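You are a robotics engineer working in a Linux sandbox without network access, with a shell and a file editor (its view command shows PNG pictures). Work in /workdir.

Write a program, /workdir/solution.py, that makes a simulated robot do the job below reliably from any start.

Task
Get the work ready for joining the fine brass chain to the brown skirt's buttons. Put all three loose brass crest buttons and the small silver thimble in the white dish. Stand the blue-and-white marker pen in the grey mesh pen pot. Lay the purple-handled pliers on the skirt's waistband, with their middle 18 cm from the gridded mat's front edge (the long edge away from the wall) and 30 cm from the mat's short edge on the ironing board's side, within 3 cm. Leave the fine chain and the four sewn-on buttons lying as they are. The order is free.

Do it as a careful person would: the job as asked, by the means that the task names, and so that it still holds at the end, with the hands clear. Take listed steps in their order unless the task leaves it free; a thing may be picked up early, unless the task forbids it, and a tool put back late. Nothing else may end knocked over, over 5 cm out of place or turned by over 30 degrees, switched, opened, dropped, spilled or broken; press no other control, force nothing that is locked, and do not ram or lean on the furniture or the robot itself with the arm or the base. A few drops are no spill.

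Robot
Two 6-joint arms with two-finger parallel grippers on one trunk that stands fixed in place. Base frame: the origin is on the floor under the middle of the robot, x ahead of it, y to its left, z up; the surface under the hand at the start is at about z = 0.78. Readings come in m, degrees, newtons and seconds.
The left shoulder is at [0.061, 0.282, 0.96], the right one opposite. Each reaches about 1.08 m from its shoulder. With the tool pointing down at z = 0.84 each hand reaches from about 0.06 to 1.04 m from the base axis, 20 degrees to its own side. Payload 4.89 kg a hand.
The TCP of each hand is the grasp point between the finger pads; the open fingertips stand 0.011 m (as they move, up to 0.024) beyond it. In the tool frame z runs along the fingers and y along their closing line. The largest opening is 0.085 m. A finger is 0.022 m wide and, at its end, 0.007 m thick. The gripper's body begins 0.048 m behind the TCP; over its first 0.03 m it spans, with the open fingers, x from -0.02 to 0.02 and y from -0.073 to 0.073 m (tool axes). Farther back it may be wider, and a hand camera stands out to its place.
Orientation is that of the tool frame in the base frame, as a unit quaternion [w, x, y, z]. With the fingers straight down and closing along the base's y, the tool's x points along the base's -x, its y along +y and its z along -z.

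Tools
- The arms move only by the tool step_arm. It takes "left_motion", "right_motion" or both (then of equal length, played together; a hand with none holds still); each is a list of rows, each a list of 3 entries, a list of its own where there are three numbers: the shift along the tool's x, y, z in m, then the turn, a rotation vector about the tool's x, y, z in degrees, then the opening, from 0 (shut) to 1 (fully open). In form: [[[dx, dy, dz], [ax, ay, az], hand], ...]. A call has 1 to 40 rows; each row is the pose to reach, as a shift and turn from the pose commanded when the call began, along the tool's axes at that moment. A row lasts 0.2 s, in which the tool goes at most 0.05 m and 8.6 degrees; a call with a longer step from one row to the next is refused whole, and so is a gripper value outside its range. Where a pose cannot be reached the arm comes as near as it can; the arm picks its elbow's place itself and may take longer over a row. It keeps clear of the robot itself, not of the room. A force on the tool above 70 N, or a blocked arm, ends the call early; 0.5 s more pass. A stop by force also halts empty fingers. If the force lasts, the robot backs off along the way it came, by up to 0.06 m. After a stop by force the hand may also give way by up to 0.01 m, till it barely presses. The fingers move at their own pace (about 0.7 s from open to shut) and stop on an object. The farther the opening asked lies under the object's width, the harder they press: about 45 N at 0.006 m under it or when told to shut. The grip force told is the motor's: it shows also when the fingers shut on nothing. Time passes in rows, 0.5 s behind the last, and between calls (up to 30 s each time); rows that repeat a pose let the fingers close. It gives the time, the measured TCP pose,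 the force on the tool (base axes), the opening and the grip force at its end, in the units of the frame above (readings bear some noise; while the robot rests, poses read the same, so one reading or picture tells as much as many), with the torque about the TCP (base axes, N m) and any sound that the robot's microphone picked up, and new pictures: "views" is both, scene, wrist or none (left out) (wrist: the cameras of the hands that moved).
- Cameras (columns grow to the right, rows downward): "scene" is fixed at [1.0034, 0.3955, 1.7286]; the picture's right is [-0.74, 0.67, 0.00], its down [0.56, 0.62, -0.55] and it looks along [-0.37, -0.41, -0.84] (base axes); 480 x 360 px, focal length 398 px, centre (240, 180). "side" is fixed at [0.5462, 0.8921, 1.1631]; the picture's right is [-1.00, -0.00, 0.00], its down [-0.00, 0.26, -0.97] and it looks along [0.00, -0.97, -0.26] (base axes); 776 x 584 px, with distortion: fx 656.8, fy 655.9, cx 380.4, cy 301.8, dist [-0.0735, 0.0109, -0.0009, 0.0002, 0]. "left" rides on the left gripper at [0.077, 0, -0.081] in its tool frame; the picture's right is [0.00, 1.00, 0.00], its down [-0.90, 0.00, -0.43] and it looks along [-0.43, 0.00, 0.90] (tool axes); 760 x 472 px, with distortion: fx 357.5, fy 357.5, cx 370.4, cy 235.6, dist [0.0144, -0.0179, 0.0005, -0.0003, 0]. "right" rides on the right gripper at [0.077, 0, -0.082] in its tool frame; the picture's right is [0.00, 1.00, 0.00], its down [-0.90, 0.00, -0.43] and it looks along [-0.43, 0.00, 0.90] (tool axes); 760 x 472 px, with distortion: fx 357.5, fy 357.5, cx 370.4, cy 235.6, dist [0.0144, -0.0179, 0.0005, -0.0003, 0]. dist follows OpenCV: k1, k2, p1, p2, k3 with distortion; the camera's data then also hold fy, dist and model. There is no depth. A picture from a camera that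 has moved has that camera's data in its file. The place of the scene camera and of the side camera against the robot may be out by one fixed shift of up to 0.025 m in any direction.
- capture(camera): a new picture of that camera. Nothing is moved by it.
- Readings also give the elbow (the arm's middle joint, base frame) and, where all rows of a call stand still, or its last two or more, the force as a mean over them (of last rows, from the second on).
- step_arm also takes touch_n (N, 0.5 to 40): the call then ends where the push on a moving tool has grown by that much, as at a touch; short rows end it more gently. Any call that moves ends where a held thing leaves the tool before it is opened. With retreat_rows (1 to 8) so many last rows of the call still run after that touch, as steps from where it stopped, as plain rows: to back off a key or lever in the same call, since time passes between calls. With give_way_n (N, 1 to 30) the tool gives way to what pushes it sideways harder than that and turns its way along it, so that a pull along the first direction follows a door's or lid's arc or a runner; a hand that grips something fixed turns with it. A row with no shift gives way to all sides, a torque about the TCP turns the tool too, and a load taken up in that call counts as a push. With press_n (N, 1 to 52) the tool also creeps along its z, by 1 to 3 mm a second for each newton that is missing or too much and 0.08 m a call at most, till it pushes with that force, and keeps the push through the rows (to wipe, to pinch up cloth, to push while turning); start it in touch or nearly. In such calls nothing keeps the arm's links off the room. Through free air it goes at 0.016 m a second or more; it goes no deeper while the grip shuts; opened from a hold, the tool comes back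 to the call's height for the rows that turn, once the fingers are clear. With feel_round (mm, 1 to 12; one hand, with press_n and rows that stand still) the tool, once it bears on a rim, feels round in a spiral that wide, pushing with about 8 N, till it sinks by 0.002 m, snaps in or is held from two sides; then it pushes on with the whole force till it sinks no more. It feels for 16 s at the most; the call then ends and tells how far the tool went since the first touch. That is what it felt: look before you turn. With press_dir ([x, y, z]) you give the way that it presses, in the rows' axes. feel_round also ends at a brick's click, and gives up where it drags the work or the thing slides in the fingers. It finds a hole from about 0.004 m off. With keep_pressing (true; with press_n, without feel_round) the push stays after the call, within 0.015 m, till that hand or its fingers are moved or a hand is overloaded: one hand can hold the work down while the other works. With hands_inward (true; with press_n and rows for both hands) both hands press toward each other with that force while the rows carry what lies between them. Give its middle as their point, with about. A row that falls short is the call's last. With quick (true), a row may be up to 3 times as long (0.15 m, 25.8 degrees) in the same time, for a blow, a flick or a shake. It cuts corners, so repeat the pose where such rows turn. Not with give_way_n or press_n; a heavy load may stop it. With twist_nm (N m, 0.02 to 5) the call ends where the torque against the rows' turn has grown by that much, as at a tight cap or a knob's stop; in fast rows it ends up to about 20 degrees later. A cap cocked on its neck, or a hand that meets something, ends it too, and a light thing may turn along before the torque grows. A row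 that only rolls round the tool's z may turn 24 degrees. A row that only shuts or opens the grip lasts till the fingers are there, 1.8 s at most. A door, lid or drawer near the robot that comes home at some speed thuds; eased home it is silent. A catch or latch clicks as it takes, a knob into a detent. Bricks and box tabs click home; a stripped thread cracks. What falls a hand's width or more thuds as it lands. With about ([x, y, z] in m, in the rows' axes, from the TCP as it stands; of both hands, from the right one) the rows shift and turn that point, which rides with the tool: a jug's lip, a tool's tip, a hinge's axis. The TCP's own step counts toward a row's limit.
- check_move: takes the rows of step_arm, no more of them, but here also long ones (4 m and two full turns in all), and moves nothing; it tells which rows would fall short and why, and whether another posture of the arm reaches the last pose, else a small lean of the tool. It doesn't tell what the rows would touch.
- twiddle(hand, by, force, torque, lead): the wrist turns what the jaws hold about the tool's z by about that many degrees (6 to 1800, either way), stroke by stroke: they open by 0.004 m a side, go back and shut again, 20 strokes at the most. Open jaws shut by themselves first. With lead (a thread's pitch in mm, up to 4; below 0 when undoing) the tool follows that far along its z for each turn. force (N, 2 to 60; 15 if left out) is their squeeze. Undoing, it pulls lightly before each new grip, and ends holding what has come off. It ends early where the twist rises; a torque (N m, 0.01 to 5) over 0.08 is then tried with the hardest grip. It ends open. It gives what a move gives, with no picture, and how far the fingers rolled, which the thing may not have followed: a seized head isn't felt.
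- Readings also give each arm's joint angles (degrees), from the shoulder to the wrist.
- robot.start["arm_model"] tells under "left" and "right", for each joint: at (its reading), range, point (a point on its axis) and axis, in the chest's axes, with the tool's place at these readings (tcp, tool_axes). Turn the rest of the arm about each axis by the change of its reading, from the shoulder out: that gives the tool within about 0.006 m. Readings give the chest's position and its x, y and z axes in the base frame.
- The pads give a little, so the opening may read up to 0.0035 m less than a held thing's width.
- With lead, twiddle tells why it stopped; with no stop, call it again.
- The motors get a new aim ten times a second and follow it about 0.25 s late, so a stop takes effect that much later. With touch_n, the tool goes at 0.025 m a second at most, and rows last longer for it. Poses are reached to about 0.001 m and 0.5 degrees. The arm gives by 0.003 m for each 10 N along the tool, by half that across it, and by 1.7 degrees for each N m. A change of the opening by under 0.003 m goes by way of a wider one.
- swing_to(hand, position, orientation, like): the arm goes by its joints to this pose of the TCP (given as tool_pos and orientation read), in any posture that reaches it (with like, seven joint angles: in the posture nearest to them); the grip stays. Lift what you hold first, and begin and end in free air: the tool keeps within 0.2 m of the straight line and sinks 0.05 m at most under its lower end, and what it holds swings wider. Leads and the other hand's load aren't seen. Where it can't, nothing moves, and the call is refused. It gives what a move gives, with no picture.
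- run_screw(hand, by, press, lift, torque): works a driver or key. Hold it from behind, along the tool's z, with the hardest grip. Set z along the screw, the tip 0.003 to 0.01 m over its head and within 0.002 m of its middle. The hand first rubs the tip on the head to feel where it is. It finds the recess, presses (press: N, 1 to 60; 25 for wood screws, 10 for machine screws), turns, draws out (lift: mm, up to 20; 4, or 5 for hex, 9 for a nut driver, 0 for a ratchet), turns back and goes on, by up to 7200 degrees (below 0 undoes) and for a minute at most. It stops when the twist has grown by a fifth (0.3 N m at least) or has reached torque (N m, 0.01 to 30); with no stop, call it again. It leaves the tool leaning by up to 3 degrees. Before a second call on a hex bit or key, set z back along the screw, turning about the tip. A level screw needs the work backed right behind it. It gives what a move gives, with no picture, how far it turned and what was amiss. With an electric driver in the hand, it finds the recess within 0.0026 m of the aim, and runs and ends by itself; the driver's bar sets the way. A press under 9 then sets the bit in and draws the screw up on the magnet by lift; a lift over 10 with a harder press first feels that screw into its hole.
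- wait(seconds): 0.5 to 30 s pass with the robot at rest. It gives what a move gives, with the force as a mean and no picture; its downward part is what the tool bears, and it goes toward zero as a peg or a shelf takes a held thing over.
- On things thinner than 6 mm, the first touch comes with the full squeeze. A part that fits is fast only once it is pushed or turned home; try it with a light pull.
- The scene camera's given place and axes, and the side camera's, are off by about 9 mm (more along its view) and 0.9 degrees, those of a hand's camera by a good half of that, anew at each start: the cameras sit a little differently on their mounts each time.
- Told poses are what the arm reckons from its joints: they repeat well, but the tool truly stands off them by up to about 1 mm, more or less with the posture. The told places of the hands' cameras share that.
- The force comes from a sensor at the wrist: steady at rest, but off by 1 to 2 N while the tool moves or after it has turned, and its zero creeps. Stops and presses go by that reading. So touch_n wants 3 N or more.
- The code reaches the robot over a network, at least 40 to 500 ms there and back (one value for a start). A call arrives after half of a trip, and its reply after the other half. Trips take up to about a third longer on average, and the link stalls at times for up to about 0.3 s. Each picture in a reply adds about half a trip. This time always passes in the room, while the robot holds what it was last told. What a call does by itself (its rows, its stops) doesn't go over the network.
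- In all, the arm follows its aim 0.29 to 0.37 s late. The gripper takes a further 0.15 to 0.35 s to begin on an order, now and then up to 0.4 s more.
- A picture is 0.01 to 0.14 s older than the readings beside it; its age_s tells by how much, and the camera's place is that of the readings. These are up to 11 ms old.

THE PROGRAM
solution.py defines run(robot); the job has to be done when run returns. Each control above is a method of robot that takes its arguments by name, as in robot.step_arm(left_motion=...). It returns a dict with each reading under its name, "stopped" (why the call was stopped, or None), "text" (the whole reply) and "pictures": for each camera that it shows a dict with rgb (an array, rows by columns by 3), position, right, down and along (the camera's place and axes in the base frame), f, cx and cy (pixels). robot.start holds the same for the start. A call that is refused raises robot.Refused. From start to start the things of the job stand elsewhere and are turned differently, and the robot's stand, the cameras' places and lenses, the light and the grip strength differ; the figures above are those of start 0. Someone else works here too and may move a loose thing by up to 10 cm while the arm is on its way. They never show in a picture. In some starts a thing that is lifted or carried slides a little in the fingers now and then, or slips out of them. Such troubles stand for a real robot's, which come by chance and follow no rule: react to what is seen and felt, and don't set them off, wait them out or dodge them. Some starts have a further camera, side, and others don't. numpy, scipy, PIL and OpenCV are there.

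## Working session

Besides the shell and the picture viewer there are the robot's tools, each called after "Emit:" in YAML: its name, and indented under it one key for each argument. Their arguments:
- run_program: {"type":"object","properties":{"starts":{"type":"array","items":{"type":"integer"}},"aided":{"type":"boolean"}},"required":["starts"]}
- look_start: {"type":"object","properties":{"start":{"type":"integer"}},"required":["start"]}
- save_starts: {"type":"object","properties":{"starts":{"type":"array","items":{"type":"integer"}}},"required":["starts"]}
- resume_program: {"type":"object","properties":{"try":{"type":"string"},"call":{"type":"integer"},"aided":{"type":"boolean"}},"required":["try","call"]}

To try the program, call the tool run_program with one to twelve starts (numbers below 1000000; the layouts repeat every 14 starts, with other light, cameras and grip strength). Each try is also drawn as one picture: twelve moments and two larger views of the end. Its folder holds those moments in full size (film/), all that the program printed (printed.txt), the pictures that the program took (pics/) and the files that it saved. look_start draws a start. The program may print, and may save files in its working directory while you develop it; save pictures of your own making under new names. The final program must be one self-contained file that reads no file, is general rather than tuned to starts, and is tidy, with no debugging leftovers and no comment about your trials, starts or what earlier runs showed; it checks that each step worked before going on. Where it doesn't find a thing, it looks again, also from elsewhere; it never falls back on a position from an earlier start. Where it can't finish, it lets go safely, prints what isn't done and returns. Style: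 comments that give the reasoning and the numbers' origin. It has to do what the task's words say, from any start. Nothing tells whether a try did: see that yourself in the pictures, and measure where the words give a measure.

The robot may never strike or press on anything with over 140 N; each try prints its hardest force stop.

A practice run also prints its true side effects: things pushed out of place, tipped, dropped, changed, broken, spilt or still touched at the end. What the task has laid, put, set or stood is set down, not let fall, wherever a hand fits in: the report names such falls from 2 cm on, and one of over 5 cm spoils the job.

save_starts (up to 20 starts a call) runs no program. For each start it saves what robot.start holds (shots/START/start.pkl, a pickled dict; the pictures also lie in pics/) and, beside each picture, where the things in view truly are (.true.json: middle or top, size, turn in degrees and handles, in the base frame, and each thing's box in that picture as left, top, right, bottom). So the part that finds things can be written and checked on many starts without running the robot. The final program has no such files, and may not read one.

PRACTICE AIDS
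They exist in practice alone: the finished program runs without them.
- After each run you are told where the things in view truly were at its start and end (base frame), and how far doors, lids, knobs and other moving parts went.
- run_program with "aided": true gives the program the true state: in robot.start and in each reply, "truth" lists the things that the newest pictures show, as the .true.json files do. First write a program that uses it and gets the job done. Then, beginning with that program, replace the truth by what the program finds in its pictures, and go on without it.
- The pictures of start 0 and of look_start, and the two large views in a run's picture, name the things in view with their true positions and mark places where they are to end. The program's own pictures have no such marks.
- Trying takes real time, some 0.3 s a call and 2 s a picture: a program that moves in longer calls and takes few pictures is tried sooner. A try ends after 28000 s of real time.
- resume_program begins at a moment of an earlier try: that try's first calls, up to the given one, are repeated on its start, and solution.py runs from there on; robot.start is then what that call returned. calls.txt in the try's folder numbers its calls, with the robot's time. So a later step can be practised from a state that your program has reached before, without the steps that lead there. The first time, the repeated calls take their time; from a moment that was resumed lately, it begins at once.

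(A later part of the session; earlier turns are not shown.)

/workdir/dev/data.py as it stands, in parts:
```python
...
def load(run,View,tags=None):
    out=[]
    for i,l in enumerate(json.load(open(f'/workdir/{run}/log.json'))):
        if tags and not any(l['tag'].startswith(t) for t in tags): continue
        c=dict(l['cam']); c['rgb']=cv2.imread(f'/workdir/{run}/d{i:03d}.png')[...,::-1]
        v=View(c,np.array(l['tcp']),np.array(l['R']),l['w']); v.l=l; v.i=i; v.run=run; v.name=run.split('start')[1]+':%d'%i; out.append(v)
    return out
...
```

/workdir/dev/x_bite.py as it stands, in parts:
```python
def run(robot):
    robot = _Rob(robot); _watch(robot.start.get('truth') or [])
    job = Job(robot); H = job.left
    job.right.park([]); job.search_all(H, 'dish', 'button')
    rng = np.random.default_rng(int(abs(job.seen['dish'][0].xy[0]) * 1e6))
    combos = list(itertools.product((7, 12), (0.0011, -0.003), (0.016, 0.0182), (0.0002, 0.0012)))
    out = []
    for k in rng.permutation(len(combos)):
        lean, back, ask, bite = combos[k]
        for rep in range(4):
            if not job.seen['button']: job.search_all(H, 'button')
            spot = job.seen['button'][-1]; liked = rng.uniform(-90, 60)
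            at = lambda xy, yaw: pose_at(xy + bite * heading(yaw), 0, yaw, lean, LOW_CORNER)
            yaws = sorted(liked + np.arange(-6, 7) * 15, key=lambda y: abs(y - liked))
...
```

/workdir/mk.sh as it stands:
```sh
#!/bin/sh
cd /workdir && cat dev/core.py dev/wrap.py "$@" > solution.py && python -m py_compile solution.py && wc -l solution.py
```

Emit:
run_program:
  starts: [22,23,24,25,26,27,28,29]
  aided: true

```text
start 22: the program ran to its end; ended at 527 s after 280 calls; force stops 0; side effects: none; picture: runs/018_start22/film.png
truly, at the start (base frame, m): spare crest button middle [0.78, 0.3, 0.785], turned -70.0 degrees; white dish middle [0.647, 0.176, 0.79], turned 6.0 degrees; spare crest button middle [0.765, 0.26, 0.785], turned 40.0 degrees; spare crest button middle [0.835, 0.31, 0.785], turned -150.0 degrees; thimble middle [0.682, 0.537, 0.791], turned 14.0 degrees; fabric marker middle [0.633, -0.285, 0.789], turned -172.0 degrees; pen pot middle [0.486, -0.101, 0.829], turned 96.0 degrees; chain-nose pliers middle [0.605, -0.018, 0.784], turned 0.0 degrees; gathered skirt middle [0.992, -0.105, 0.786], its own corners [[0.848, 0.048, 0.789], [0.864, -0.262, 0.788], [1.247, -0.377, 0.783], [1.24, 0.155, 0.783]], 100% lying open; fine brass chain middle [0.918, -0.038, 0.788]; chain-nose pliers grip middle [0.603, 0.003, 0.783], turned to 17.0 degrees (shut 17.0, open 0.0)
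truly, at the end (base frame, m): spare crest button middle [0.782, 0.302, 0.785], turned -61.0 degrees; white dish middle [0.647, 0.176, 0.79], turned 6.0 degrees; spare crest button middle [0.776, 0.258, 0.785], turned 49.0 degrees; spare crest button middle [0.837, 0.315, 0.785], turned -146.0 degrees; thimble middle [0.682, 0.537, 0.791], turned 14.0 degrees; fabric marker middle [0.633, -0.285, 0.789], turned -172.0 degrees; pen pot middle [0.486, -0.101, 0.829], turned 96.0 degrees; chain-nose pliers middle [0.605, -0.018, 0.784], turned 0.0 degrees; gathered skirt middle [0.992, -0.105, 0.786], its own corners [[0.848, 0.048, 0.789], [0.864, -0.262, 0.788], [1.247, -0.377, 0.783], [1.24, 0.155, 0.783]], 100% lying open; fine brass chain middle [0.918, -0.038, 0.788]; marking chalk middle [0.973, 0.283, 0.786], turned -70.0 degrees; thread spool middle [0.92, 0.455, 0.801], turned -90.0 degrees; thread spool middle [0.98, 0.46, 0.801], turned -90.0 degrees; notebook middle [0.87, 0.62, 0.786], turned -84.0 degrees; lint roller middle [1.06, 0.58, 0.806], turned -86.0 degrees; ruler middle [1.15, 0.39, 0.781], turned 0.0 degrees
truly, parts that move: chain-nose pliers grip turns from 17 (shut) to 0 (open) degrees: 17 at the start, 17 to 17 on the way, 17 at the end
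ok ok ok ok ok ride ok ride lift ok ok hold0 ok hold1 hold2 ok

start 23: the program ran to its end; ended at 468 s after 265 calls; force stops 0; side effects: none; picture: runs/018_start23/film.png
truly, at the start (base frame, m): spare crest button middle [0.78, 0.25, 0.785], turned -70.0 degrees; white dish middle [0.508, 0.321, 0.79], turned -100.0 degrees; spare crest button middle [0.765, 0.21, 0.785], turned 40.0 degrees; spare crest button middle [0.835, 0.26, 0.785], turned -150.0 degrees; thimble middle [0.57, 0.436, 0.791], turned -6.0 degrees; fabric marker middle [0.609, -0.101, 0.789], turned 13.0 degrees; pen pot middle [0.586, -0.281, 0.829], turned 10.0 degrees; chain-nose pliers middle [0.599, 0.016, 0.784], turned 0.0 degrees; gathered skirt middle [0.992, -0.155, 0.786], its own corners [[0.848, -0.002, 0.789], [0.864, -0.312, 0.788], [1.247, -0.427, 0.783], [1.24, 0.105, 0.783]], 100% lying open; fine brass chain middle [0.918, -0.088, 0.788]; chain-nose pliers grip middle [0.597, 0.037, 0.783], turned to 17.0 degrees (shut 17.0, open 0.0)
truly, at the end (base frame, m): spare crest button middle [0.775, 0.249, 0.785], turned -70.0 degrees; white dish middle [0.508, 0.321, 0.79], turned -100.0 degrees; spare crest button middle [0.77, 0.201, 0.785], turned -50.0 degrees; spare crest button middle [0.837, 0.259, 0.785], turned -148.0 degrees; thimble middle [0.57, 0.436, 0.791], turned -6.0 degrees; fabric marker middle [0.609, -0.101, 0.789], turned 13.0 degrees; pen pot middle [0.586, -0.281, 0.829], turned 10.0 degrees; chain-nose pliers middle [0.599, 0.016, 0.784], turned 0.0 degrees; gathered skirt middle [0.992, -0.155, 0.786], its own corners [[0.848, -0.002, 0.789], [0.864, -0.312, 0.788], [1.247, -0.427, 0.783], [1.24, 0.105, 0.783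]], 100% lying open; fine brass chain middle [0.918, -0.088, 0.788]; marking chalk middle [0.973, 0.233, 0.786], turned -70.0 degrees; thread spool middle [0.92, 0.405, 0.801], turned -90.0 degrees; thread spool middle [0.98, 0.41, 0.801], turned -90.0 degrees; notebook middle [0.87, 0.57, 0.786], turned -84.0 degrees; chain-nose pliers grip middle [0.597, 0.037, 0.783], turned to 17.0 degrees (shut 17.0, open 0.0); ruler middle [1.15, 0.34, 0.781], turned 0.0 degrees
truly, parts that move: chain-nose pliers grip turns from 17 (shut) to 0 (open) degrees: 17 at the start, 17 to 17 on the way, 17 at the end
ok ride ok ride ride ok ride ok hold1 ok ok lift hold0 ride ride ride

start 24: the program ran to its end; ended at 527 s after 273 calls; force stops 0; side effects: none; picture: runs/018_start24/film.png
truly, at the start (base frame, m): spare crest button middle [0.73, 0.25, 0.785], turned -70.0 degrees; white dish middle [0.519, 0.124, 0.79], turned 80.0 degrees; spare crest button middle [0.715, 0.21, 0.785], turned 40.0 degrees; spare crest button middle [0.785, 0.26, 0.785], turned -150.0 degrees; thimble middle [0.563, 0.281, 0.791], turned -158.0 degrees; fabric marker middle [0.626, -0.185, 0.789], turned -104.0 degrees; pen pot middle [0.436, -0.18, 0.829], turned -3.0 degrees; chain-nose pliers middle [0.571, -0.085, 0.784], turned 0.0 degrees; gathered skirt middle [0.942, -0.155, 0.786], its own corners [[0.798, -0.002, 0.789], [0.814, -0.312, 0.788], [1.197, -0.427, 0.783], [1.19, 0.105, 0.783]], 100% lying open; fine brass chain middle [0.868, -0.088, 0.788]; chain-nose pliers grip middle [0.569, -0.064, 0.783], turned to 17.0 degrees (shut 17.0, open 0.0)
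truly, at the end (base frame, m): spare crest button middle [0.731, 0.252, 0.785], turned -72.0 degrees; white dish middle [0.519, 0.124, 0.79], turned 80.0 degrees; spare crest button middle [0.714, 0.211, 0.785], turned 62.0 degrees; spare crest button middle [0.786, 0.264, 0.785], turned -153.0 degrees; thimble middle [0.563, 0.281, 0.791], turned -158.0 degrees; fabric marker middle [0.626, -0.185, 0.789], turned -104.0 degrees; pen pot middle [0.436, -0.18, 0.829], turned -3.0 degrees; chain-nose pliers middle [0.571, -0.085, 0.784], turned 0.0 degrees; gathered skirt middle [0.942, -0.155, 0.786], its own corners [[0.798, -0.002, 0.789], [0.814, -0.312, 0.788], [1.197, -0.427, 0.783], [1.19, 0.105, 0.783]], 100% lying open; fine brass chain middle [0.868, -0.088, 0.788]; marking chalk middle [0.923, 0.233, 0.786], turned -70.0 degrees; chain-nose pliers grip middle [0.569, -0.064, 0.783], turned to 17.0 degrees (shut 17.0, open 0.0); sewn crest button middle [0.82, -0.111, 0.786], turned -89.0 degrees; sewn crest button middle [0.855, -0.11, 0.786], turned -58.0 degrees
truly, parts that move: chain-nose pliers grip turns from 17 (shut) to 0 (open) degrees: 17 at the start, 17 to 17 on the way, 17 at the end
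ride ok ok ride ok ok ok hold0 ok ride ok lift ok lift hold1 ok

start 25: the program ran to its end; ended at 545 s after 275 calls; force stops 0; side effects: none; picture: runs/018_start25/film.png
truly, at the start (base frame, m): spare crest button middle [0.73, 0.2, 0.785], turned -70.0 degrees; white dish middle [0.543, 0.063, 0.79], turned -41.0 degrees; spare crest button middle [0.715, 0.16, 0.785], turned 40.0 degrees; spare crest button middle [0.785, 0.21, 0.785], turned -150.0 degrees; thimble middle [0.624, 0.184, 0.791], turned -34.0 degrees; fabric marker middle [0.598, -0.26, 0.789], turned 129.0 degrees; pen pot middle [0.616, -0.534, 0.829], turned -30.0 degrees; chain-nose pliers middle [0.62, -0.151, 0.784], turned 0.0 degrees; gathered skirt middle [0.942, -0.205, 0.786], its own corners [[0.798, -0.052, 0.789], [0.814, -0.362, 0.788], [1.197, -0.477, 0.783], [1.19, 0.055, 0.783]], 100% lying open; fine brass chain middle [0.868, -0.138, 0.788]; chain-nose pliers grip middle [0.618, -0.13, 0.783], turned to 17.0 degrees (shut 17.0, open 0.0)
truly, at the end (base frame, m): spare crest button middle [0.728, 0.203, 0.785], turned -75.0 degrees; white dish middle [0.543, 0.063, 0.79], turned -41.0 degrees; spare crest button middle [0.716, 0.159, 0.785], turned 39.0 degrees; spare crest button middle [0.786, 0.211, 0.785], turned -146.0 degrees; thimble middle [0.624, 0.184, 0.791], turned -34.0 degrees; fabric marker middle [0.598, -0.26, 0.789], turned 129.0 degrees; pen pot middle [0.616, -0.534, 0.829], turned -30.0 degrees; chain-nose pliers middle [0.62, -0.151, 0.784], turned 0.0 degrees; gathered skirt middle [0.942, -0.205, 0.786], its own corners [[0.798, -0.052, 0.789], [0.814, -0.362, 0.788], [1.197, -0.477, 0.783], [1.19, 0.055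, 0.783]], 100% lying open; fine brass chain middle [0.868, -0.138, 0.788]; marking chalk middle [0.923, 0.183, 0.786], turned -70.0 degrees; thread spool middle [0.87, 0.355, 0.801], turned -90.0 degrees; thread spool middle [0.93, 0.36, 0.801], turned -90.0 degrees; notebook middle [0.82, 0.52, 0.786], turned -84.0 degrees; lint roller middle [1.01, 0.48, 0.806], turned -86.0 degrees; ruler middle [1.1, 0.29, 0.781], turned 0.0 degrees
truly, parts that move: chain-nose pliers grip turns from 17 (shut) to 0 (open) degrees: 17 at the start, 17 to 17 on the way, 17 at the end
ok ok ok lift hold1 ok ride ride ok hold0 ride ok ok ok lift ok

start 26: the program ran to its end; ended at 517 s after 284 calls; force stops 0; side effects: none; picture: runs/018_start26/film.png
truly, at the start (base frame, m): spare crest button middle [0.73, 0.2, 0.785], turned -70.0 degrees; white dish middle [0.59, 0.092, 0.79], turned 21.0 degrees; spare crest button middle [0.715, 0.16, 0.785], turned 40.0 degrees; spare crest button middle [0.785, 0.21, 0.785], turned -150.0 degrees; thimble middle [0.531, 0.375, 0.791], turned 169.0 degrees; fabric marker middle [0.481, -0.229, 0.789], turned 13.0 degrees; pen pot middle [0.548, -0.496, 0.829], turned 68.0 degrees; chain-nose pliers middle [0.59, -0.103, 0.784], turned 0.0 degrees; gathered skirt middle [0.942, -0.205, 0.786], its own corners [[0.798, -0.052, 0.789], [0.814, -0.362, 0.788], [1.197, -0.477, 0.783], [1.19, 0.055, 0.783]], 100% lying open; fine brass chain middle [0.868, -0.138, 0.788]; chain-nose pliers grip middle [0.588, -0.082, 0.783], turned to 17.0 degrees (shut 17.0, open 0.0)
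truly, at the end (base frame, m): spare crest button middle [0.725, 0.199, 0.785], turned -67.0 degrees; white dish middle [0.59, 0.092, 0.79], turned 21.0 degrees; spare crest button middle [0.714, 0.155, 0.785], turned 36.0 degrees; spare crest button middle [0.785, 0.203, 0.785], turned -157.0 degrees; thimble middle [0.531, 0.375, 0.791], turned 169.0 degrees; fabric marker middle [0.481, -0.229, 0.789], turned 13.0 degrees; pen pot middle [0.548, -0.496, 0.829], turned 68.0 degrees; chain-nose pliers middle [0.59, -0.103, 0.784], turned 0.0 degrees; gathered skirt middle [0.942, -0.205, 0.786], its own corners [[0.798, -0.052, 0.789], [0.814, -0.362, 0.788], [1.197, -0.477, 0.783], [1.19, 0.055, 0.783]], 100% lying open; fine brass chain middle [0.868, -0.138, 0.788]; marking chalk middle [0.923, 0.183, 0.786], turned -70.0 degrees; thread spool middle [0.87, 0.355, 0.801], turned -90.0 degrees; notebook middle [0.82, 0.52, 0.786], turned -84.0 degrees; ruler middle [1.1, 0.29, 0.781], turned 0.0 degrees; chain-nose pliers grip middle [0.588, -0.082, 0.783], turned to 17.0 degrees (shut 17.0, open 0.0); sewn crest button middle [0.82, -0.161, 0.786], turned -89.0 degrees
truly, parts that move: chain-nose pliers grip turns from 17 (shut) to 0 (open) degrees: 17 at the start, 17 to 17 on the way, 17 at the end
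ok lift ride ok ok ok ok ok ok hold2 ride ok ok ok ok hold0

start 27: the program ran to its end; ended at 531 s after 280 calls; force stops 0; side effects: none; picture: runs/018_start27/film.png
truly, at the start (base frame, m): spare crest button middle [0.78, 0.3, 0.785], turned -70.0 degrees; white dish middle [0.603, 0.15, 0.79], turned 139.0 degrees; spare crest button middle [0.765, 0.26, 0.785], turned 40.0 degrees; spare crest button middle [0.835, 0.31, 0.785], turned -150.0 degrees; thimble middle [0.476, 0.35, 0.791], turned 102.0 degrees; fabric marker middle [0.576, -0.128, 0.789], turned -4.0 degrees; pen pot middle [0.546, -0.216, 0.829], turned -37.0 degrees; chain-nose pliers middle [0.584, 0.003, 0.784], turned 0.0 degrees; gathered skirt middle [0.992, -0.105, 0.786], its own corners [[0.848, 0.048, 0.789], [0.864, -0.262, 0.788], [1.247, -0.377, 0.783], [1.24, 0.155, 0.783]], 100% lying open; fine brass chain middle [0.918, -0.038, 0.788]; chain-nose pliers grip middle [0.582, 0.024, 0.783], turned to 17.0 degrees (shut 17.0, open 0.0); sewn crest button middle [0.877, -0.155, 0.787], turned -93.0 degrees
truly, at the end (base frame, m): spare crest button middle [0.779, 0.298, 0.785], turned -72.0 degrees; white dish middle [0.603, 0.15, 0.79], turned 139.0 degrees; spare crest button middle [0.77, 0.257, 0.785], turned 34.0 degrees; spare crest button middle [0.837, 0.308, 0.785], turned -132.0 degrees; thimble middle [0.476, 0.35, 0.791], turned 102.0 degrees; fabric marker middle [0.576, -0.128, 0.789], turned -4.0 degrees; pen pot middle [0.546, -0.216, 0.829], turned -37.0 degrees; chain-nose pliers middle [0.584, 0.003, 0.784], turned 0.0 degrees; gathered skirt middle [0.992, -0.105, 0.786], its own corners [[0.848, 0.048, 0.789], [0.864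, -0.262, 0.788], [1.247, -0.377, 0.783], [1.24, 0.155, 0.783]], 100% lying open; fine brass chain middle [0.918, -0.038, 0.788]; marking chalk middle [0.973, 0.283, 0.786], turned -70.0 degrees; thread spool middle [0.92, 0.455, 0.801], turned -90.0 degrees; thread spool middle [0.98, 0.46, 0.801], turned -90.0 degrees; chain-nose pliers grip middle [0.582, 0.024, 0.783], turned to 17.0 degrees (shut 17.0, open 0.0); sewn crest button middle [0.87, -0.061, 0.786], turned -89.0 degrees; sewn crest button middle [0.905, -0.06, 0.786], turned -58.0 degrees
truly, parts that move: chain-nose pliers grip turns from 17 (shut) to 0 (open) degrees: 17 at the start, 17 to 17 on the way, 17 at the end
ok lift lift ok ok ok ok ok hold2 ok ok ride hold1 ok ride hold0

start 28: the program ran to its end; ended at 475 s after 273 calls; force stops 0; side effects: none; picture: runs/018_start28/film.png
truly, at the start (base frame, m): spare crest button middle [0.78, 0.25, 0.785], turned -70.0 degrees; white dish middle [0.584, 0.264, 0.79], turned -30.0 degrees; spare crest button middle [0.765, 0.21, 0.785], turned 40.0 degrees; spare crest button middle [0.835, 0.26, 0.785], turned -150.0 degrees; thimble middle [0.462, 0.194, 0.791], turned 130.0 degrees; fabric marker middle [0.515, -0.025, 0.789], turned -100.0 degrees; pen pot middle [0.643, -0.245, 0.829], turned -22.0 degrees; chain-nose pliers middle [0.665, -0.095, 0.784], turned 0.0 degrees; gathered skirt middle [0.992, -0.155, 0.786], its own corners [[0.848, -0.002, 0.789], [0.864, -0.312, 0.788], [1.247, -0.427, 0.783], [1.24, 0.105, 0.783]], 100% lying open; fine brass chain middle [0.918, -0.088, 0.788]; chain-nose pliers grip middle [0.663, -0.074, 0.783], turned to 17.0 degrees (shut 17.0, open 0.0); sewn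 crest button middle [0.87, -0.111, 0.786], turned -89.0 degrees; sewn crest button middle [0.877, -0.205, 0.787], turned -93.0 degrees; sewn crest button middle [0.905, -0.11, 0.786], turned -58.0 degrees; sewn crest button middle [0.911, -0.204, 0.786], turned -97.0 degrees
truly, at the end (base frame, m): spare crest button middle [0.78, 0.254, 0.785], turned -64.0 degrees; white dish middle [0.584, 0.264, 0.79], turned -30.0 degrees; spare crest button middle [0.763, 0.209, 0.785], turned 42.0 degrees; spare crest button middle [0.836, 0.261, 0.785], turned -148.0 degrees; thimble middle [0.462, 0.194, 0.791], turned 130.0 degrees; fabric marker middle [0.515, -0.025, 0.789], turned -100.0 degrees; pen pot middle [0.643, -0.245, 0.829], turned -22.0 degrees; chain-nose pliers middle [0.665, -0.095, 0.784], turned 0.0 degrees; gathered skirt middle [0.992, -0.155, 0.786], its own corners [[0.848, -0.002, 0.789], [0.864, -0.312, 0.788], [1.247, -0.427, 0.783], [1.24, 0.105, 0.783]], 100% lying open; fine brass chain middle [0.918, -0.088, 0.788]; marking chalk middle [0.973, 0.233, 0.786], turned -70.0 degrees; thread spool middle [0.92, 0.405, 0.801], turned -90.0 degrees; thread spool middle [0.98, 0.41, 0.801], turned -90.0 degrees; notebook middle [0.87, 0.57, 0.786], turned -84.0 degrees; chain-nose pliers grip middle [0.663, -0.074, 0.783], turned to 17.0 degrees (shut 17.0, open 0.0); sewn crest button middle [0.87, -0.111, 0.786], turned -89.0 degrees
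truly, parts that move: chain-nose pliers grip turns from 17 (shut) to 0 (open) degrees: 17 at the start, 17 to 17 on the way, 17 at the end
ride ok ride ok ride lift ok ok lift ok ok ok ok ok ok ride

start 29: the program ran to its end; ended at 546 s after 288 calls; force stops 0; side effects: none; picture: runs/018_start29/film.png
truly, at the start (base frame, m): spare crest button middle [0.78, 0.3, 0.785], turned -70.0 degrees; white dish middle [0.503, 0.199, 0.79], turned -10.0 degrees; spare crest button middle [0.765, 0.26, 0.785], turned 40.0 degrees; spare crest button middle [0.835, 0.31, 0.785], turned -150.0 degrees; thimble middle [0.652, 0.219, 0.791], turned -45.0 degrees; fabric marker middle [0.52, -0.059, 0.789], turned 54.0 degrees; pen pot middle [0.62, -0.459, 0.829], turned -53.0 degrees; chain-nose pliers middle [0.662, 0.099, 0.784], turned 0.0 degrees; gathered skirt middle [0.992, -0.105, 0.786], its own corners [[0.848, 0.048, 0.789], [0.864, -0.262, 0.788], [1.247, -0.377, 0.783], [1.24, 0.155, 0.783]], 100% lying open; fine brass chain middle [0.918, -0.038, 0.788]; chain-nose pliers grip middle [0.66, 0.12, 0.783], turned to 17.0 degrees (shut 17.0, open 0.0)
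truly, at the end (base frame, m): spare crest button middle [0.777, 0.297, 0.785], turned -69.0 degrees; white dish middle [0.503, 0.199, 0.79], turned -10.0 degrees; spare crest button middle [0.767, 0.258, 0.785], turned 49.0 degrees; spare crest button middle [0.832, 0.312, 0.785], turned -150.0 degrees; thimble middle [0.652, 0.219, 0.791], turned -45.0 degrees; fabric marker middle [0.52, -0.059, 0.789], turned 54.0 degrees; pen pot middle [0.62, -0.459, 0.829], turned -53.0 degrees; chain-nose pliers middle [0.662, 0.099, 0.784], turned 0.0 degrees; gathered skirt middle [0.992, -0.105, 0.786], its own corners [[0.848, 0.048, 0.789], [0.864, -0.262, 0.788], [1.247, -0.377, 0.783], [1.24, 0.155, 0.783]], 100% lying open; fine brass chain middle [0.918, -0.038, 0.788]; chain-nose pliers grip middle [0.66, 0.12, 0.783], turned to 17.0 degrees (shut 17.0, open 0.0); marking chalk middle [0.973, 0.283, 0.786], turned -70.0 degrees; thread spool middle [0.92, 0.455, 0.801], turned -90.0 degrees; thread spool middle [0.98, 0.46, 0.801], turned -90.0 degrees; sewn crest button middle [0.87, -0.061, 0.786], turned -89.0 degrees; sewn crest button middle [0.905, -0.06, 0.786], turned -58.0 degrees
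truly, parts that move: chain-nose pliers grip turns from 17 (shut) to 0 (open) degrees: 17 at the start, 17 to 17 on the way, 17 at the end
hold0 ok ok ok lift ok ok ok hold0 ok ok hold1 ok ok hold0 ok
```

```bash
cd /workdir && cat > dev/a_bite.py <<'E'
import json,glob,sys,collections,numpy as np
O=[o for f in sorted(glob.glob(f'runs/{sys.argv[1]}_start*/bite.json')) for o in json.load(open(f))]
def show(key,name):
    print(name)
    for v in sorted({key(o) for o in O}):
        c=collections.Counter(o['res'][:4] for o in O if key(o)==v); print('  ',v,'n',sum(c.values()),{k:c[k] for k in('ok','ride','lift','hold')})
keys=sys.argv[2].split(',')
for k in keys: show(lambda o:o[k],k)
show(lambda o:tuple(o[k] for k in keys),'all')
show(lambda o:round(o['w0']*1000/.35) if o['res']!='ride' else 0,'w0')
show(lambda o:round((o['err']+o['bite'])*2000)/2,'true bite')
show(lambda o:int(o['rel']%22.5//3.75),'facet')
show(lambda o:int(o['rel']%180//22.5),'rel')
show(lambda o:int(o['yaw']//30),'yaw')
E
python dev/a_bite.py 018 lean,back,ask,bite
```

```text
lean
   7 n 64 {'ok': 41, 'ride': 14, 'lift': 4, 'hold': 5}
   12 n 64 {'ok': 34, 'ride': 9, 'lift': 8, 'hold': 13}
back
   -0.003 n 64 {'ok': 29, 'ride': 10, 'lift': 12, 'hold': 13}
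   0.0011 n 64 {'ok': 46, 'ride': 13, 'lift': 0, 'hold': 5}
ask
   0.016 n 64 {'ok': 33, 'ride': 15, 'lift': 7, 'hold': 9}
   0.0182 n 64 {'ok': 42, 'ride': 8, 'lift': 5, 'hold': 9}
bite
   0.0002 n 64 {'ok': 40, 'ride': 7, 'lift': 6, 'hold': 11}
   0.0012 n 64 {'ok': 35, 'ride': 16, 'lift': 6, 'hold': 7}
all
   (7, -0.003, 0.016, 0.0002) n 8 {'ok': 6, 'ride': 1, 'lift': 1, 'hold': 0}
   (7, -0.003, 0.016, 0.0012) n 8 {'ok': 3, 'ride': 3, 'lift': 1, 'hold': 1}
   (7, -0.003, 0.0182, 0.0002) n 8 {'ok': 4, 'ride': 0, 'lift': 2, 'hold': 2}
   (7, -0.003, 0.0182, 0.0012) n 8 {'ok': 4, 'ride': 4, 'lift': 0, 'hold': 0}
   (7, 0.0011, 0.016, 0.0002) n 8 {'ok': 5, 'ride': 3, 'lift': 0, 'hold': 0}
   (7, 0.0011, 0.016, 0.0012) n 8 {'ok': 7, 'ride': 1, 'lift': 0, 'hold': 0}
   (7, 0.0011, 0.0182, 0.0002) n 8 {'ok': 5, 'ride': 1, 'lift': 0, 'hold': 2}
   (7, 0.0011, 0.0182, 0.0012) n 8 {'ok': 7, 'ride': 1, 'lift': 0, 'hold': 0}
   (12, -0.003, 0.016, 0.0002) n 8 {'ok': 1, 'ride': 1, 'lift': 1, 'hold': 5}
   (12, -0.003, 0.016, 0.0012) n 8 {'ok': 2, 'ride': 1, 'lift': 4, 'hold': 1}
   (12, -0.003, 0.0182, 0.0002) n 8 {'ok': 6, 'ride': 0, 'lift': 2, 'hold': 0}
   (12, -0.003, 0.0182, 0.0012) n 8 {'ok': 3, 'ride': 0, 'lift': 1, 'hold': 4}
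   (12, 0.0011, 0.016, 0.0002) n 8 {'ok': 6, 'ride': 1, 'lift': 0, 'hold': 1}
   (12, 0.0011, 0.016, 0.0012) n 8 {'ok': 3, 'ride': 4, 'lift': 0, 'hold': 1}
   (12, 0.0011, 0.0182, 0.0002) n 8 {'ok': 7, 'ride': 0, 'lift': 0, 'hold': 1}
   (12, 0.0011, 0.0182, 0.0012) n 8 {'ok': 6, 'ride': 2, 'lift': 0, 'hold': 0}
w0
   0 n 23 {'ok': 0, 'ride': 23, 'lift': 0, 'hold': 0}
   58 n 1 {'ok': 0, 'ride': 0, 'lift': 0, 'hold': 1}
   59 n 44 {'ok': 31, 'ride': 0, 'lift': 5, 'hold': 8}
   60 n 30 {'ok': 25, 'ride': 0, 'lift': 2, 'hold': 3}
   61 n 30 {'ok': 19, 'ride': 0, 'lift': 5, 'hold': 6}
true bite
   -1.0 n 3 {'ok': 1, 'ride': 2, 'lift': 0, 'hold': 0}
   -0.5 n 13 {'ok': 8, 'ride': 1, 'lift': 1, 'hold': 3}
   0.0 n 19 {'ok': 12, 'ride': 3, 'lift': 1, 'hold': 3}
   0.5 n 33 {'ok': 19, 'ride': 6, 'lift': 2, 'hold': 6}
   1.0 n 32 {'ok': 20, 'ride': 5, 'lift': 4, 'hold': 3}
   1.5 n 16 {'ok': 8, 'ride': 2, 'lift': 4, 'hold': 2}
   2.0 n 12 {'ok': 7, 'ride': 4, 'lift': 0, 'hold': 1}
facet
   0 n 21 {'ok': 10, 'ride': 2, 'lift': 3, 'hold': 6}
   1 n 19 {'ok': 11, 'ride': 4, 'lift': 1, 'hold': 3}
   2 n 16 {'ok': 14, 'ride': 1, 'lift': 0, 'hold': 1}
   3 n 21 {'ok': 17, 'ride': 1, 'lift': 0, 'hold': 3}
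   4 n 22 {'ok': 13, 'ride': 4, 'lift': 3, 'hold': 2}
   5 n 29 {'ok': 10, 'ride': 11, 'lift': 5, 'hold': 3}
rel
   0 n 17 {'ok': 11, 'ride': 2, 'lift': 1, 'hold': 3}
   1 n 16 {'ok': 8, 'ride': 3, 'lift': 3, 'hold': 2}
   2 n 15 {'ok': 7, 'ride': 3, 'lift': 2, 'hold': 3}
   3 n 8 {'ok': 3, 'ride': 3, 'lift': 0, 'hold': 2}
   4 n 19 {'ok': 8, 'ride': 7, 'lift': 2, 'hold': 2}
   5 n 16 {'ok': 13, 'ride': 1, 'lift': 0, 'hold': 2}
   6 n 20 {'ok': 13, 'ride': 4, 'lift': 1, 'hold': 2}
   7 n 17 {'ok': 12, 'ride': 0, 'lift': 3, 'hold': 2}
yaw
   -4 n 3 {'ok': 1, 'ride': 0, 'lift': 0, 'hold': 2}
   -3 n 29 {'ok': 15, 'ride': 6, 'lift': 4, 'hold': 4}
   -2 n 33 {'ok': 16, 'ride': 8, 'lift': 3, 'hold': 6}
   -1 n 7 {'ok': 5, 'ride': 0, 'lift': 1, 'hold': 1}
   0 n 24 {'ok': 17, 'ride': 3, 'lift': 2, 'hold': 2}
   1 n 32 {'ok': 21, 'ride': 6, 'lift': 2, 'hold': 3}
```

```bash
cd /workdir && python - <<'E'
import json,glob,numpy as np
for f in sorted(glob.glob('runs/018_start*/bite.json')):
    for o in json.load(open(f)):
        if o['back']>0 and (o['res']!='ok' or f[-12:-10] in('22','26')): print(f[-12:-10],o['lean'],o['ask'],o['bite'],o['res'],o['F'],'w %.1f %.1f f %.0f'%(o['w0']*1e3,o['w1']*1e3,o['f0']),'facet %.0f'%(o['rel']%22.5),'err %.1f'%(o['err']*1e3),'yaw %.0f'%o['yaw'])
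E
grep -m3 "touch P" runs/018_start22/events.txt; grep -h "slow call" runs/018_start2*/events.txt | wc -l
```

```text
22 12 0.0182 0.0002 ok [[-0.2, 1.1], [-0.6, 1.1], [-0.7, 1.3]] w 20.7 20.7 f 9 facet 6 err 0.6 yaw -64
22 7 0.0182 0.0012 ok [[-0.2, 0.9], [-0.3, 0.9], [-0.3, 0.9]] w 21.3 21.3 f 7 facet 19 err 0.7 yaw 1
22 12 0.0182 0.0012 ok [[-0.3, 1.1], [-0.3, 1.1], [-0.3, 1.1]] w 20.7 20.7 f 8 facet 15 err 0.5 yaw 10
22 12 0.016 0.0012 ride [[-0.9, 1.1], [-0.7, 1.1], [2.1, 2.3]] w 15.9 0.0 f 0 facet 20 err 0.6 yaw 39
22 12 0.016 0.0002 ok [[-0.5, 1.0], [-0.1, 1.0], [0.0, 1.1]] w 20.7 20.7 f 17 facet 11 err 0.2 yaw 8
22 7 0.0182 0.0002 hold0 [[-0.3, 0.8], [-0.3, 0.9], [-0.2, 1.0]] w 21.3 17.1 f 10 facet 2 err 0.4 yaw -49
22 7 0.016 0.0012 ok [[-0.8, 1.1], [-1.1, 1.1], [-0.8, 1.2]] w 20.7 20.7 f 18 facet 16 err -0.1 yaw -42
22 7 0.016 0.0002 ok [[0.4, 1.0], [0.4, 1.0], [0.3, 1.0]] w 21.3 21.3 f 20 facet 20 err 0.7 yaw 9
23 12 0.016 0.0012 ride [[-0.2, 1.1], [-0.5, 1.0], [3.3, 2.4]] w 16.0 0.0 f 1 facet 22 err -0.5 yaw -38
23 7 0.0182 0.0002 ride [[0.0, 0.9], [-0.1, 0.9], [0.8, 2.4]] w 17.3 0.0 f 0 facet 4 err -1.2 yaw -43
23 12 0.016 0.0002 ride [[-0.2, 1.0], [-0.4, 1.0], [-0.3, 3.7]] w 16.5 0.0 f 0 facet 2 err -1.1 yaw -57
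23 7 0.016 0.0012 ride [[-0.3, 1.1], [-0.4, 1.1], [2.8, 2.7]] w 16.0 0.0 f 0 facet 18 err -0.6 yaw -79
23 7 0.016 0.0002 ride [[-0.6, 1.1], [-0.3, 1.1], [3.1, 2.7]] w 14.5 0.0 f 0 facet 22 err -0.1 yaw -58
24 12 0.0182 0.0012 ride [[0.0, 1.1], [-0.4, 1.1], [2.6, 2.3]] w 17.6 0.0 f 1 facet 20 err 0.7 yaw 40
24 12 0.016 0.0012 ride [[-0.2, 1.0], [-0.5, 1.0], [2.8, 2.5]] w 16.4 0.0 f 1 facet 22 err -0.4 yaw -46
24 12 0.016 0.0002 hold1 [[-0.2, 0.8], [0.1, 0.8], [0.3, 1.0]] w 20.8 14.4 f 20 facet 10 err -0.0 yaw 21
25 7 0.016 0.0002 ride [[-0.6, 1.2], [0.1, 1.2], [0.5, 3.0]] w 14.4 0.0 f 0 facet 19 err -0.4 yaw -63
25 7 0.0182 0.0002 hold0 [[-0.2, 0.9], [-0.1, 0.9], [-0.1, 1.0]] w 20.8 18.0 f 10 facet 14 err 0.2 yaw -88
25 12 0.016 0.0012 ride [[0.5, 1.1], [0.1, 1.1], [4.5, 4.0]] w 12.8 0.0 f 25 facet 19 err -0.6 yaw -81
26 12 0.016 0.0012 ok [[-0.6, 1.1], [-0.1, 1.0], [-0.4, 1.0]] w 20.9 21.1 f 14 facet 6 err -0.5 yaw 36
26 12 0.016 0.0002 ok [[0.0, 1.1], [0.3, 1.1], [0.0, 1.2]] w 20.9 20.9 f 14 facet 9 err -0.7 yaw -30
26 7 0.016 0.0012 ok [[-0.4, 0.9], [-0.4, 1.0], [-0.4, 1.0]] w 20.9 20.9 f 15 facet 15 err -0.2 yaw -82
26 7 0.0182 0.0002 ok [[-0.4, 1.3], [-0.3, 1.3], [-0.1, 1.3]] w 21.1 21.1 f 9 facet 20 err 0.4 yaw -64
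26 12 0.0182 0.0002 hold2 [[0.0, 1.1], [-0.3, 1.1], [-0.5, 1.1]] w 21.1 17.2 f 7 facet 5 err -0.4 yaw -12
26 7 0.016 0.0002 ok [[0.0, 1.1], [-0.2, 1.1], [-0.4, 1.1]] w 21.1 21.1 f 11 facet 1 err 0.3 yaw 18
26 12 0.0182 0.0012 ok [[0.2, 0.9], [-0.1, 0.9], [-0.1, 0.9]] w 20.9 20.9 f 9 facet 16 err -0.3 yaw -32
26 7 0.0182 0.0012 ok [[-0.6, 1.0], [-0.5, 1.0], [-0.5, 1.0]] w 21.1 21.1 f 8 facet 3 err -0.4 yaw 39
27 12 0.016 0.0012 hold2 [[0.1, 1.0], [0.2, 1.0], [0.3, 1.0]] w 20.9 15.5 f 14 facet 6 err 1.0 yaw -74
28 12 0.0182 0.0012 ride [[0.2, 0.9], [0.2, 0.9], [4.1, 2.8]] w 15.8 0.0 f 1 facet 4 err -0.1 yaw -43
28 7 0.0182 0.0012 ride [[-0.1, 1.3], [-0.1, 1.3], [3.7, 2.3]] w 18.4 0.0 f 1 facet 18 err 0.6 yaw -87
28 7 0.016 0.0002 ride [[-0.6, 1.6], [-0.9, 1.7], [2.5, 2.6]] w 16.6 0.0 f 0 facet 18 err 0.3 yaw 41
  79.5  touch P(0.8306,0.3065,0.8070,37,7)
 110.2  touch P(0.7584,0.2569,0.8069,30,7)
 143.5  touch P(0.7784,0.3052,0.8077,-64,12)
3
```

```bash
cd /workdir && sed -i 's/combos = list(itertools.product((7, 12), (0.0011, -0.003), (0.016, 0.0182), (0.0002, 0.0012)))/combos = list(itertools.product((4, 7), (0.0011, 0.0006), (0.0182,), (0.0012, 0.0024))) * 3/' dev/x_bite.py && ./mk.sh dev/x_bite.py
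```

```text
1214 solution.py
```

Emit:
run_program:
  starts: [30,31,32,33,34,35]
  aided: true

```text
start 30: the program ran to its end; ended at 664 s after 379 calls; force stops 0; side effects: none; picture: runs/019_start30/film.png
truly, at the start (base frame, m): spare crest button middle [0.78, 0.25, 0.785], turned -70.0 degrees; white dish middle [0.513, 0.36, 0.79], turned -97.0 degrees; spare crest button middle [0.765, 0.21, 0.785], turned 40.0 degrees; spare crest button middle [0.835, 0.26, 0.785], turned -150.0 degrees; thimble middle [0.529, 0.531, 0.791], turned 100.0 degrees; fabric marker middle [0.57, -0.13, 0.789], turned 161.0 degrees; pen pot middle [0.621, -0.417, 0.829], turned 144.0 degrees; chain-nose pliers middle [0.62, 0.073, 0.784], turned 0.0 degrees; gathered skirt middle [0.992, -0.155, 0.786], its own corners [[0.848, -0.002, 0.789], [0.864, -0.311, 0.788], [1.247, -0.427, 0.783], [1.24, 0.106, 0.783]], 100% lying open; fine brass chain middle [0.918, -0.088, 0.788]; chain-nose pliers grip middle [0.618, 0.094, 0.783], turned to 17.0 degrees (shut 17.0, open 0.0)
truly, at the end (base frame, m): spare crest button middle [0.785, 0.26, 0.785], turned -39.0 degrees; white dish middle [0.513, 0.36, 0.79], turned -97.0 degrees; spare crest button middle [0.763, 0.214, 0.785], turned 32.0 degrees; spare crest button middle [0.839, 0.266, 0.785], turned -151.0 degrees; thimble middle [0.529, 0.531, 0.791], turned 100.0 degrees; fabric marker middle [0.57, -0.13, 0.789], turned 161.0 degrees; pen pot middle [0.621, -0.417, 0.829], turned 144.0 degrees; chain-nose pliers middle [0.62, 0.073, 0.784], turned 0.0 degrees; gathered skirt middle [0.992, -0.155, 0.786], its own corners [[0.848, -0.002, 0.789], [0.864, -0.311, 0.788], [1.247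, -0.427, 0.783], [1.24, 0.106, 0.783]], 100% lying open; fine brass chain middle [0.918, -0.088, 0.788]; chain-nose pliers grip middle [0.618, 0.094, 0.783], turned to 17.0 degrees (shut 17.0, open 0.0); marking chalk middle [0.973, 0.233, 0.786], turned -70.0 degrees; thread spool middle [0.92, 0.405, 0.801], turned -90.0 degrees; thread spool middle [0.98, 0.41, 0.801], turned -90.0 degrees; sewn crest button middle [0.87, -0.111, 0.786], turned -89.0 degrees; notebook middle [0.87, 0.57, 0.786], turned -84.0 degrees
truly, parts that move: chain-nose pliers grip turns from 17 (shut) to 0 (open) degrees: 17 at the start, 17 to 17 on the way, 17 at the end
hold2 ride hold0 hold1 ride ok hold0 ride ok ride ride ok ok ok ride ok ride ok ride ok ride ok ride ok

start 31: the program ran to its end; ended at 655 s after 370 calls; force stops 0; side effects: none; picture: runs/019_start31/film.png
truly, at the start (base frame, m): spare crest button middle [0.78, 0.3, 0.785], turned -70.0 degrees; white dish middle [0.554, 0.273, 0.79], turned -140.0 degrees; spare crest button middle [0.765, 0.26, 0.785], turned 40.0 degrees; spare crest button middle [0.835, 0.31, 0.785], turned -150.0 degrees; thimble middle [0.688, 0.483, 0.791], turned 101.0 degrees; fabric marker middle [0.579, -0.11, 0.789], turned 170.0 degrees; pen pot middle [0.512, -0.369, 0.829], turned -10.0 degrees; chain-nose pliers middle [0.628, -0.002, 0.784], turned 0.0 degrees; gathered skirt middle [0.992, -0.105, 0.786], its own corners [[0.848, 0.048, 0.789], [0.864, -0.261, 0.788], [1.247, -0.377, 0.783], [1.24, 0.156, 0.783]], 100% lying open; fine brass chain middle [0.918, -0.038, 0.788]; chain-nose pliers grip middle [0.626, 0.019, 0.783], turned to 17.0 degrees (shut 17.0, open 0.0); thread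 spool middle [0.92, 0.455, 0.801], turned -90.0 degrees
truly, at the end (base frame, m): spare crest button middle [0.781, 0.297, 0.785], turned -74.0 degrees; white dish middle [0.554, 0.273, 0.79], turned -140.0 degrees; spare crest button middle [0.769, 0.261, 0.785], turned 32.0 degrees; spare crest button middle [0.838, 0.311, 0.785], turned -149.0 degrees; thimble middle [0.688, 0.483, 0.791], turned 101.0 degrees; fabric marker middle [0.579, -0.11, 0.789], turned 170.0 degrees; pen pot middle [0.512, -0.369, 0.829], turned -10.0 degrees; chain-nose pliers middle [0.628, -0.002, 0.784], turned 0.0 degrees; gathered skirt middle [0.992, -0.105, 0.786], its own corners [[0.848, 0.048, 0.789], [0.864, -0.261, 0.788], [1.247, -0.377, 0.783], [1.24, 0.156, 0.783]], 100% lying open; fine brass chain middle [0.918, -0.038, 0.788]; marking chalk middle [0.973, 0.283, 0.786], turned -70.0 degrees; thread spool middle [0.92, 0.455, 0.801], turned -90.0 degrees; thread spool middle [0.98, 0.46, 0.801], turned -90.0 degrees; notebook middle [0.87, 0.62, 0.786], turned -84.0 degrees; ruler middle [1.15, 0.39, 0.781], turned 0.0 degrees; chain-nose pliers grip middle [0.626, 0.019, 0.783], turned to 17.0 degrees (shut 17.0, open 0.0)
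truly, parts that move: chain-nose pliers grip turns from 17 (shut) to 0 (open) degrees: 17 at the start, 17 to 17 on the way, 17 at the end
ride ok ride ride ok ride ride ride ride ride ok ok ride hold2 ok ok hold2 ride ok ok ride hold0 ride ride

start 32: the program ran to its end; ended at 754 s after 382 calls; force stops 0; side effects: none; picture: runs/019_start32/film.png
truly, at the start (base frame, m): spare crest button middle [0.78, 0.25, 0.785], turned -70.0 degrees; white dish middle [0.62, 0.301, 0.79], turned 178.0 degrees; spare crest button middle [0.765, 0.21, 0.785], turned 40.0 degrees; spare crest button middle [0.835, 0.26, 0.785], turned -150.0 degrees; thimble middle [0.594, 0.074, 0.791], turned -11.0 degrees; fabric marker middle [0.542, -0.274, 0.789], turned -67.0 degrees; pen pot middle [0.647, -0.32, 0.829], turned -101.0 degrees; chain-nose pliers middle [0.636, -0.055, 0.784], turned 0.0 degrees; gathered skirt middle [0.992, -0.155, 0.786], its own corners [[0.848, -0.002, 0.789], [0.864, -0.312, 0.788], [1.247, -0.427, 0.783], [1.24, 0.105, 0.783]], 100% lying open; fine brass chain middle [0.918, -0.088, 0.788]; chain-nose pliers grip middle [0.634, -0.034, 0.783], turned to 17.0 degrees (shut 17.0, open 0.0)
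truly, at the end (base frame, m): spare crest button middle [0.785, 0.241, 0.785], turned -77.0 degrees; white dish middle [0.62, 0.301, 0.79], turned 178.0 degrees; spare crest button middle [0.765, 0.214, 0.785], turned 38.0 degrees; spare crest button middle [0.832, 0.265, 0.785], turned -146.0 degrees; thimble middle [0.594, 0.074, 0.791], turned -11.0 degrees; fabric marker middle [0.542, -0.274, 0.789], turned -67.0 degrees; pen pot middle [0.647, -0.32, 0.829], turned -101.0 degrees; chain-nose pliers middle [0.636, -0.055, 0.784], turned 0.0 degrees; gathered skirt middle [0.992, -0.155, 0.786], its own corners [[0.848, -0.002, 0.789], [0.864, -0.312, 0.788], [1.247, -0.427, 0.783], [1.24, 0.105, 0.783]], 100% lying open; fine brass chain middle [0.918, -0.088, 0.788]; marking chalk middle [0.973, 0.233, 0.786], turned -70.0 degrees; thread spool middle [0.92, 0.405, 0.801], turned -90.0 degrees; thread spool middle [0.98, 0.41, 0.801], turned -90.0 degrees; notebook middle [0.87, 0.57, 0.786], turned -84.0 degrees; lint roller middle [1.06, 0.53, 0.806], turned -86.0 degrees; ruler middle [1.15, 0.34, 0.781], turned 0.0 degrees
truly, parts that move: chain-nose pliers grip turns from 17 (shut) to 0 (open) degrees: 17 at the start, 17 to 17 on the way, 17 at the end
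ok ride ride hold2 ok ok ride ok ride hold2 ride ok ride ok ok ok ride ok ok ride ride ok ride ok

start 33: the program ran to its end; ended at 733 s after 385 calls; force stops 0; side effects: none; picture: runs/019_start33/film.png
truly, at the start (base frame, m): spare crest button middle [0.78, 0.25, 0.785], turned -70.0 degrees; white dish middle [0.51, 0.066, 0.79], turned 90.0 degrees; spare crest button middle [0.765, 0.21, 0.785], turned 40.0 degrees; spare crest button middle [0.835, 0.26, 0.785], turned -150.0 degrees; thimble middle [0.69, 0.234, 0.791], turned -143.0 degrees; fabric marker middle [0.688, -0.112, 0.789], turned 85.0 degrees; pen pot middle [0.611, -0.237, 0.829], turned -84.0 degrees; chain-nose pliers middle [0.656, 0.004, 0.784], turned 0.0 degrees; gathered skirt middle [0.992, -0.155, 0.786], its own corners [[0.848, -0.002, 0.789], [0.864, -0.311, 0.788], [1.247, -0.427, 0.783], [1.24, 0.106, 0.783]], 100% lying open; fine brass chain middle [0.918, -0.088, 0.788]; chain-nose pliers grip middle [0.654, 0.025, 0.783], turned to 17.0 degrees (shut 17.0, open 0.0)
truly, at the end (base frame, m): spare crest button middle [0.782, 0.249, 0.785], turned -68.0 degrees; white dish middle [0.51, 0.066, 0.79], turned 90.0 degrees; spare crest button middle [0.765, 0.211, 0.785], turned 41.0 degrees; spare crest button middle [0.834, 0.261, 0.785], turned -149.0 degrees; thimble middle [0.69, 0.234, 0.791], turned -143.0 degrees; fabric marker middle [0.688, -0.112, 0.789], turned 85.0 degrees; pen pot middle [0.611, -0.237, 0.829], turned -84.0 degrees; chain-nose pliers middle [0.656, 0.004, 0.784], turned 0.0 degrees; gathered skirt middle [0.992, -0.155, 0.786], its own corners [[0.848, -0.002, 0.789], [0.864, -0.311, 0.788], [1.247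, -0.427, 0.783], [1.24, 0.106, 0.783]], 100% lying open; fine brass chain middle [0.918, -0.088, 0.788]; marking chalk middle [0.973, 0.233, 0.786], turned -70.0 degrees; chain-nose pliers grip middle [0.654, 0.025, 0.783], turned to 17.0 degrees (shut 17.0, open 0.0); thread spool middle [0.92, 0.405, 0.801], turned -90.0 degrees; thread spool middle [0.98, 0.41, 0.801], turned -90.0 degrees; sewn crest button middle [0.87, -0.111, 0.786], turned -89.0 degrees; sewn crest button middle [0.905, -0.109, 0.786], turned -58.0 degrees
truly, parts that move: chain-nose pliers grip turns from 17 (shut) to 0 (open) degrees: 17 at the start, 17 to 17 on the way, 17 at the end
ride ok ride ride ok ride ride ride ride ok ok ride ok ok ok ok ride ok ok ok ok ride ok ok

start 34: the program ran to its end; ended at 638 s after 379 calls; force stops 0; side effects: none; picture: runs/019_start34/film.png
truly, at the start (base frame, m): spare crest button middle [0.78, 0.3, 0.785], turned -70.0 degrees; white dish middle [0.51, 0.174, 0.79], turned 8.0 degrees; spare crest button middle [0.765, 0.26, 0.785], turned 40.0 degrees; spare crest button middle [0.835, 0.31, 0.785], turned -150.0 degrees; thimble middle [0.686, 0.216, 0.791], turned 40.0 degrees; fabric marker middle [0.608, 0.03, 0.789], turned 146.0 degrees; pen pot middle [0.634, -0.156, 0.829], turned -80.0 degrees; chain-nose pliers middle [0.603, -0.045, 0.784], turned 0.0 degrees; gathered skirt middle [0.992, -0.105, 0.786], its own corners [[0.848, 0.048, 0.789], [0.864, -0.261, 0.788], [1.247, -0.377, 0.783], [1.24, 0.156, 0.783]], 100% lying open; fine brass chain middle [0.918, -0.038, 0.788]; chain-nose pliers grip middle [0.601, -0.024, 0.783], turned to 17.0 degrees (shut 17.0, open 0.0)
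truly, at the end (base frame, m): spare crest button middle [0.779, 0.305, 0.785], turned -67.0 degrees; white dish middle [0.51, 0.174, 0.79], turned 8.0 degrees; spare crest button middle [0.76, 0.266, 0.785], turned 53.0 degrees; spare crest button middle [0.83, 0.313, 0.785], turned -153.0 degrees; thimble middle [0.686, 0.216, 0.791], turned 40.0 degrees; fabric marker middle [0.608, 0.03, 0.789], turned 146.0 degrees; pen pot middle [0.634, -0.156, 0.829], turned -80.0 degrees; chain-nose pliers middle [0.603, -0.045, 0.784], turned 0.0 degrees; gathered skirt middle [0.992, -0.105, 0.786], its own corners [[0.848, 0.048, 0.789], [0.864, -0.261, 0.788], [1.247, -0.377, 0.783], [1.24, 0.156, 0.783]], 100% lying open; fine brass chain middle [0.918, -0.038, 0.788]; marking chalk middle [0.973, 0.283, 0.786], turned -70.0 degrees; thread spool middle [0.92, 0.455, 0.801], turned -90.0 degrees; notebook middle [0.87, 0.62, 0.786], turned -84.0 degrees; sewn crest button middle [0.87, -0.061, 0.786], turned -89.0 degrees; sewn crest button middle [0.905, -0.059, 0.786], turned -58.0 degrees; chain-nose pliers grip middle [0.601, -0.024, 0.783], turned to 17.0 degrees (shut 17.0, open 0.0)
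truly, parts that move: chain-nose pliers grip turns from 17 (shut) to 0 (open) degrees: 17 at the start, 17 to 17 on the way, 17 at the end
ride ok ok ride ok ride ride ok ok ok ok lift ok ok ride ride hold1 ride ok ride ride ok ride ride

start 35: the program ran to its end; ended at 772 s after 397 calls; force stops 0; side effects: none; picture: runs/019_start35/film.png
truly, at the start (base frame, m): spare crest button middle [0.73, 0.25, 0.785], turned -70.0 degrees; white dish middle [0.532, 0.408, 0.79], turned -20.0 degrees; spare crest button middle [0.715, 0.21, 0.785], turned 40.0 degrees; spare crest button middle [0.785, 0.26, 0.785], turned -150.0 degrees; thimble middle [0.531, 0.496, 0.791], turned -155.0 degrees; fabric marker middle [0.472, 0.057, 0.789], turned 163.0 degrees; pen pot middle [0.513, -0.375, 0.829], turned -6.0 degrees; chain-nose pliers middle [0.603, -0.018, 0.784], turned 0.0 degrees; gathered skirt middle [0.942, -0.155, 0.786], its own corners [[0.798, -0.002, 0.789], [0.814, -0.311, 0.788], [1.197, -0.427, 0.783], [1.19, 0.106, 0.783]], 100% lying open; fine brass chain middle [0.868, -0.088, 0.788]
truly, at the end (base frame, m): spare crest button middle [0.728, 0.25, 0.785], turned -67.0 degrees; white dish middle [0.532, 0.408, 0.79], turned -20.0 degrees; spare crest button middle [0.708, 0.209, 0.785], turned 39.0 degrees; spare crest button middle [0.782, 0.26, 0.785], turned -152.0 degrees; thimble middle [0.531, 0.496, 0.791], turned -155.0 degrees; fabric marker middle [0.472, 0.057, 0.789], turned 163.0 degrees; pen pot middle [0.513, -0.375, 0.829], turned -6.0 degrees; chain-nose pliers middle [0.603, -0.018, 0.784], turned 0.0 degrees; gathered skirt middle [0.942, -0.155, 0.786], its own corners [[0.798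, -0.002, 0.789], [0.814, -0.311, 0.788], [1.197, -0.427, 0.783], [1.19, 0.106, 0.783]], 100% lying open; fine brass chain middle [0.868, -0.088, 0.788]; marking chalk middle [0.923, 0.233, 0.786], turned -70.0 degrees; thread spool middle [0.87, 0.405, 0.801], turned -90.0 degrees; thread spool middle [0.93, 0.41, 0.801], turned -90.0 degrees; notebook middle [0.82, 0.57, 0.786], turned -84.0 degrees; chain-nose pliers grip middle [0.601, 0.003, 0.783], turned to 17.0 degrees (shut 17.0, open 0.0); lint roller middle [1.01, 0.53, 0.806], turned -86.0 degrees
truly, parts that move: chain-nose pliers grip turns from 17 (shut) to 0 (open) degrees: 17 at the start, 17 to 17 on the way, 17 at the end
ok ok ride ride ok ride ok ok ok ok ok ride ride ok ride ride ok ok ok hold0 ok ok ok ok
```

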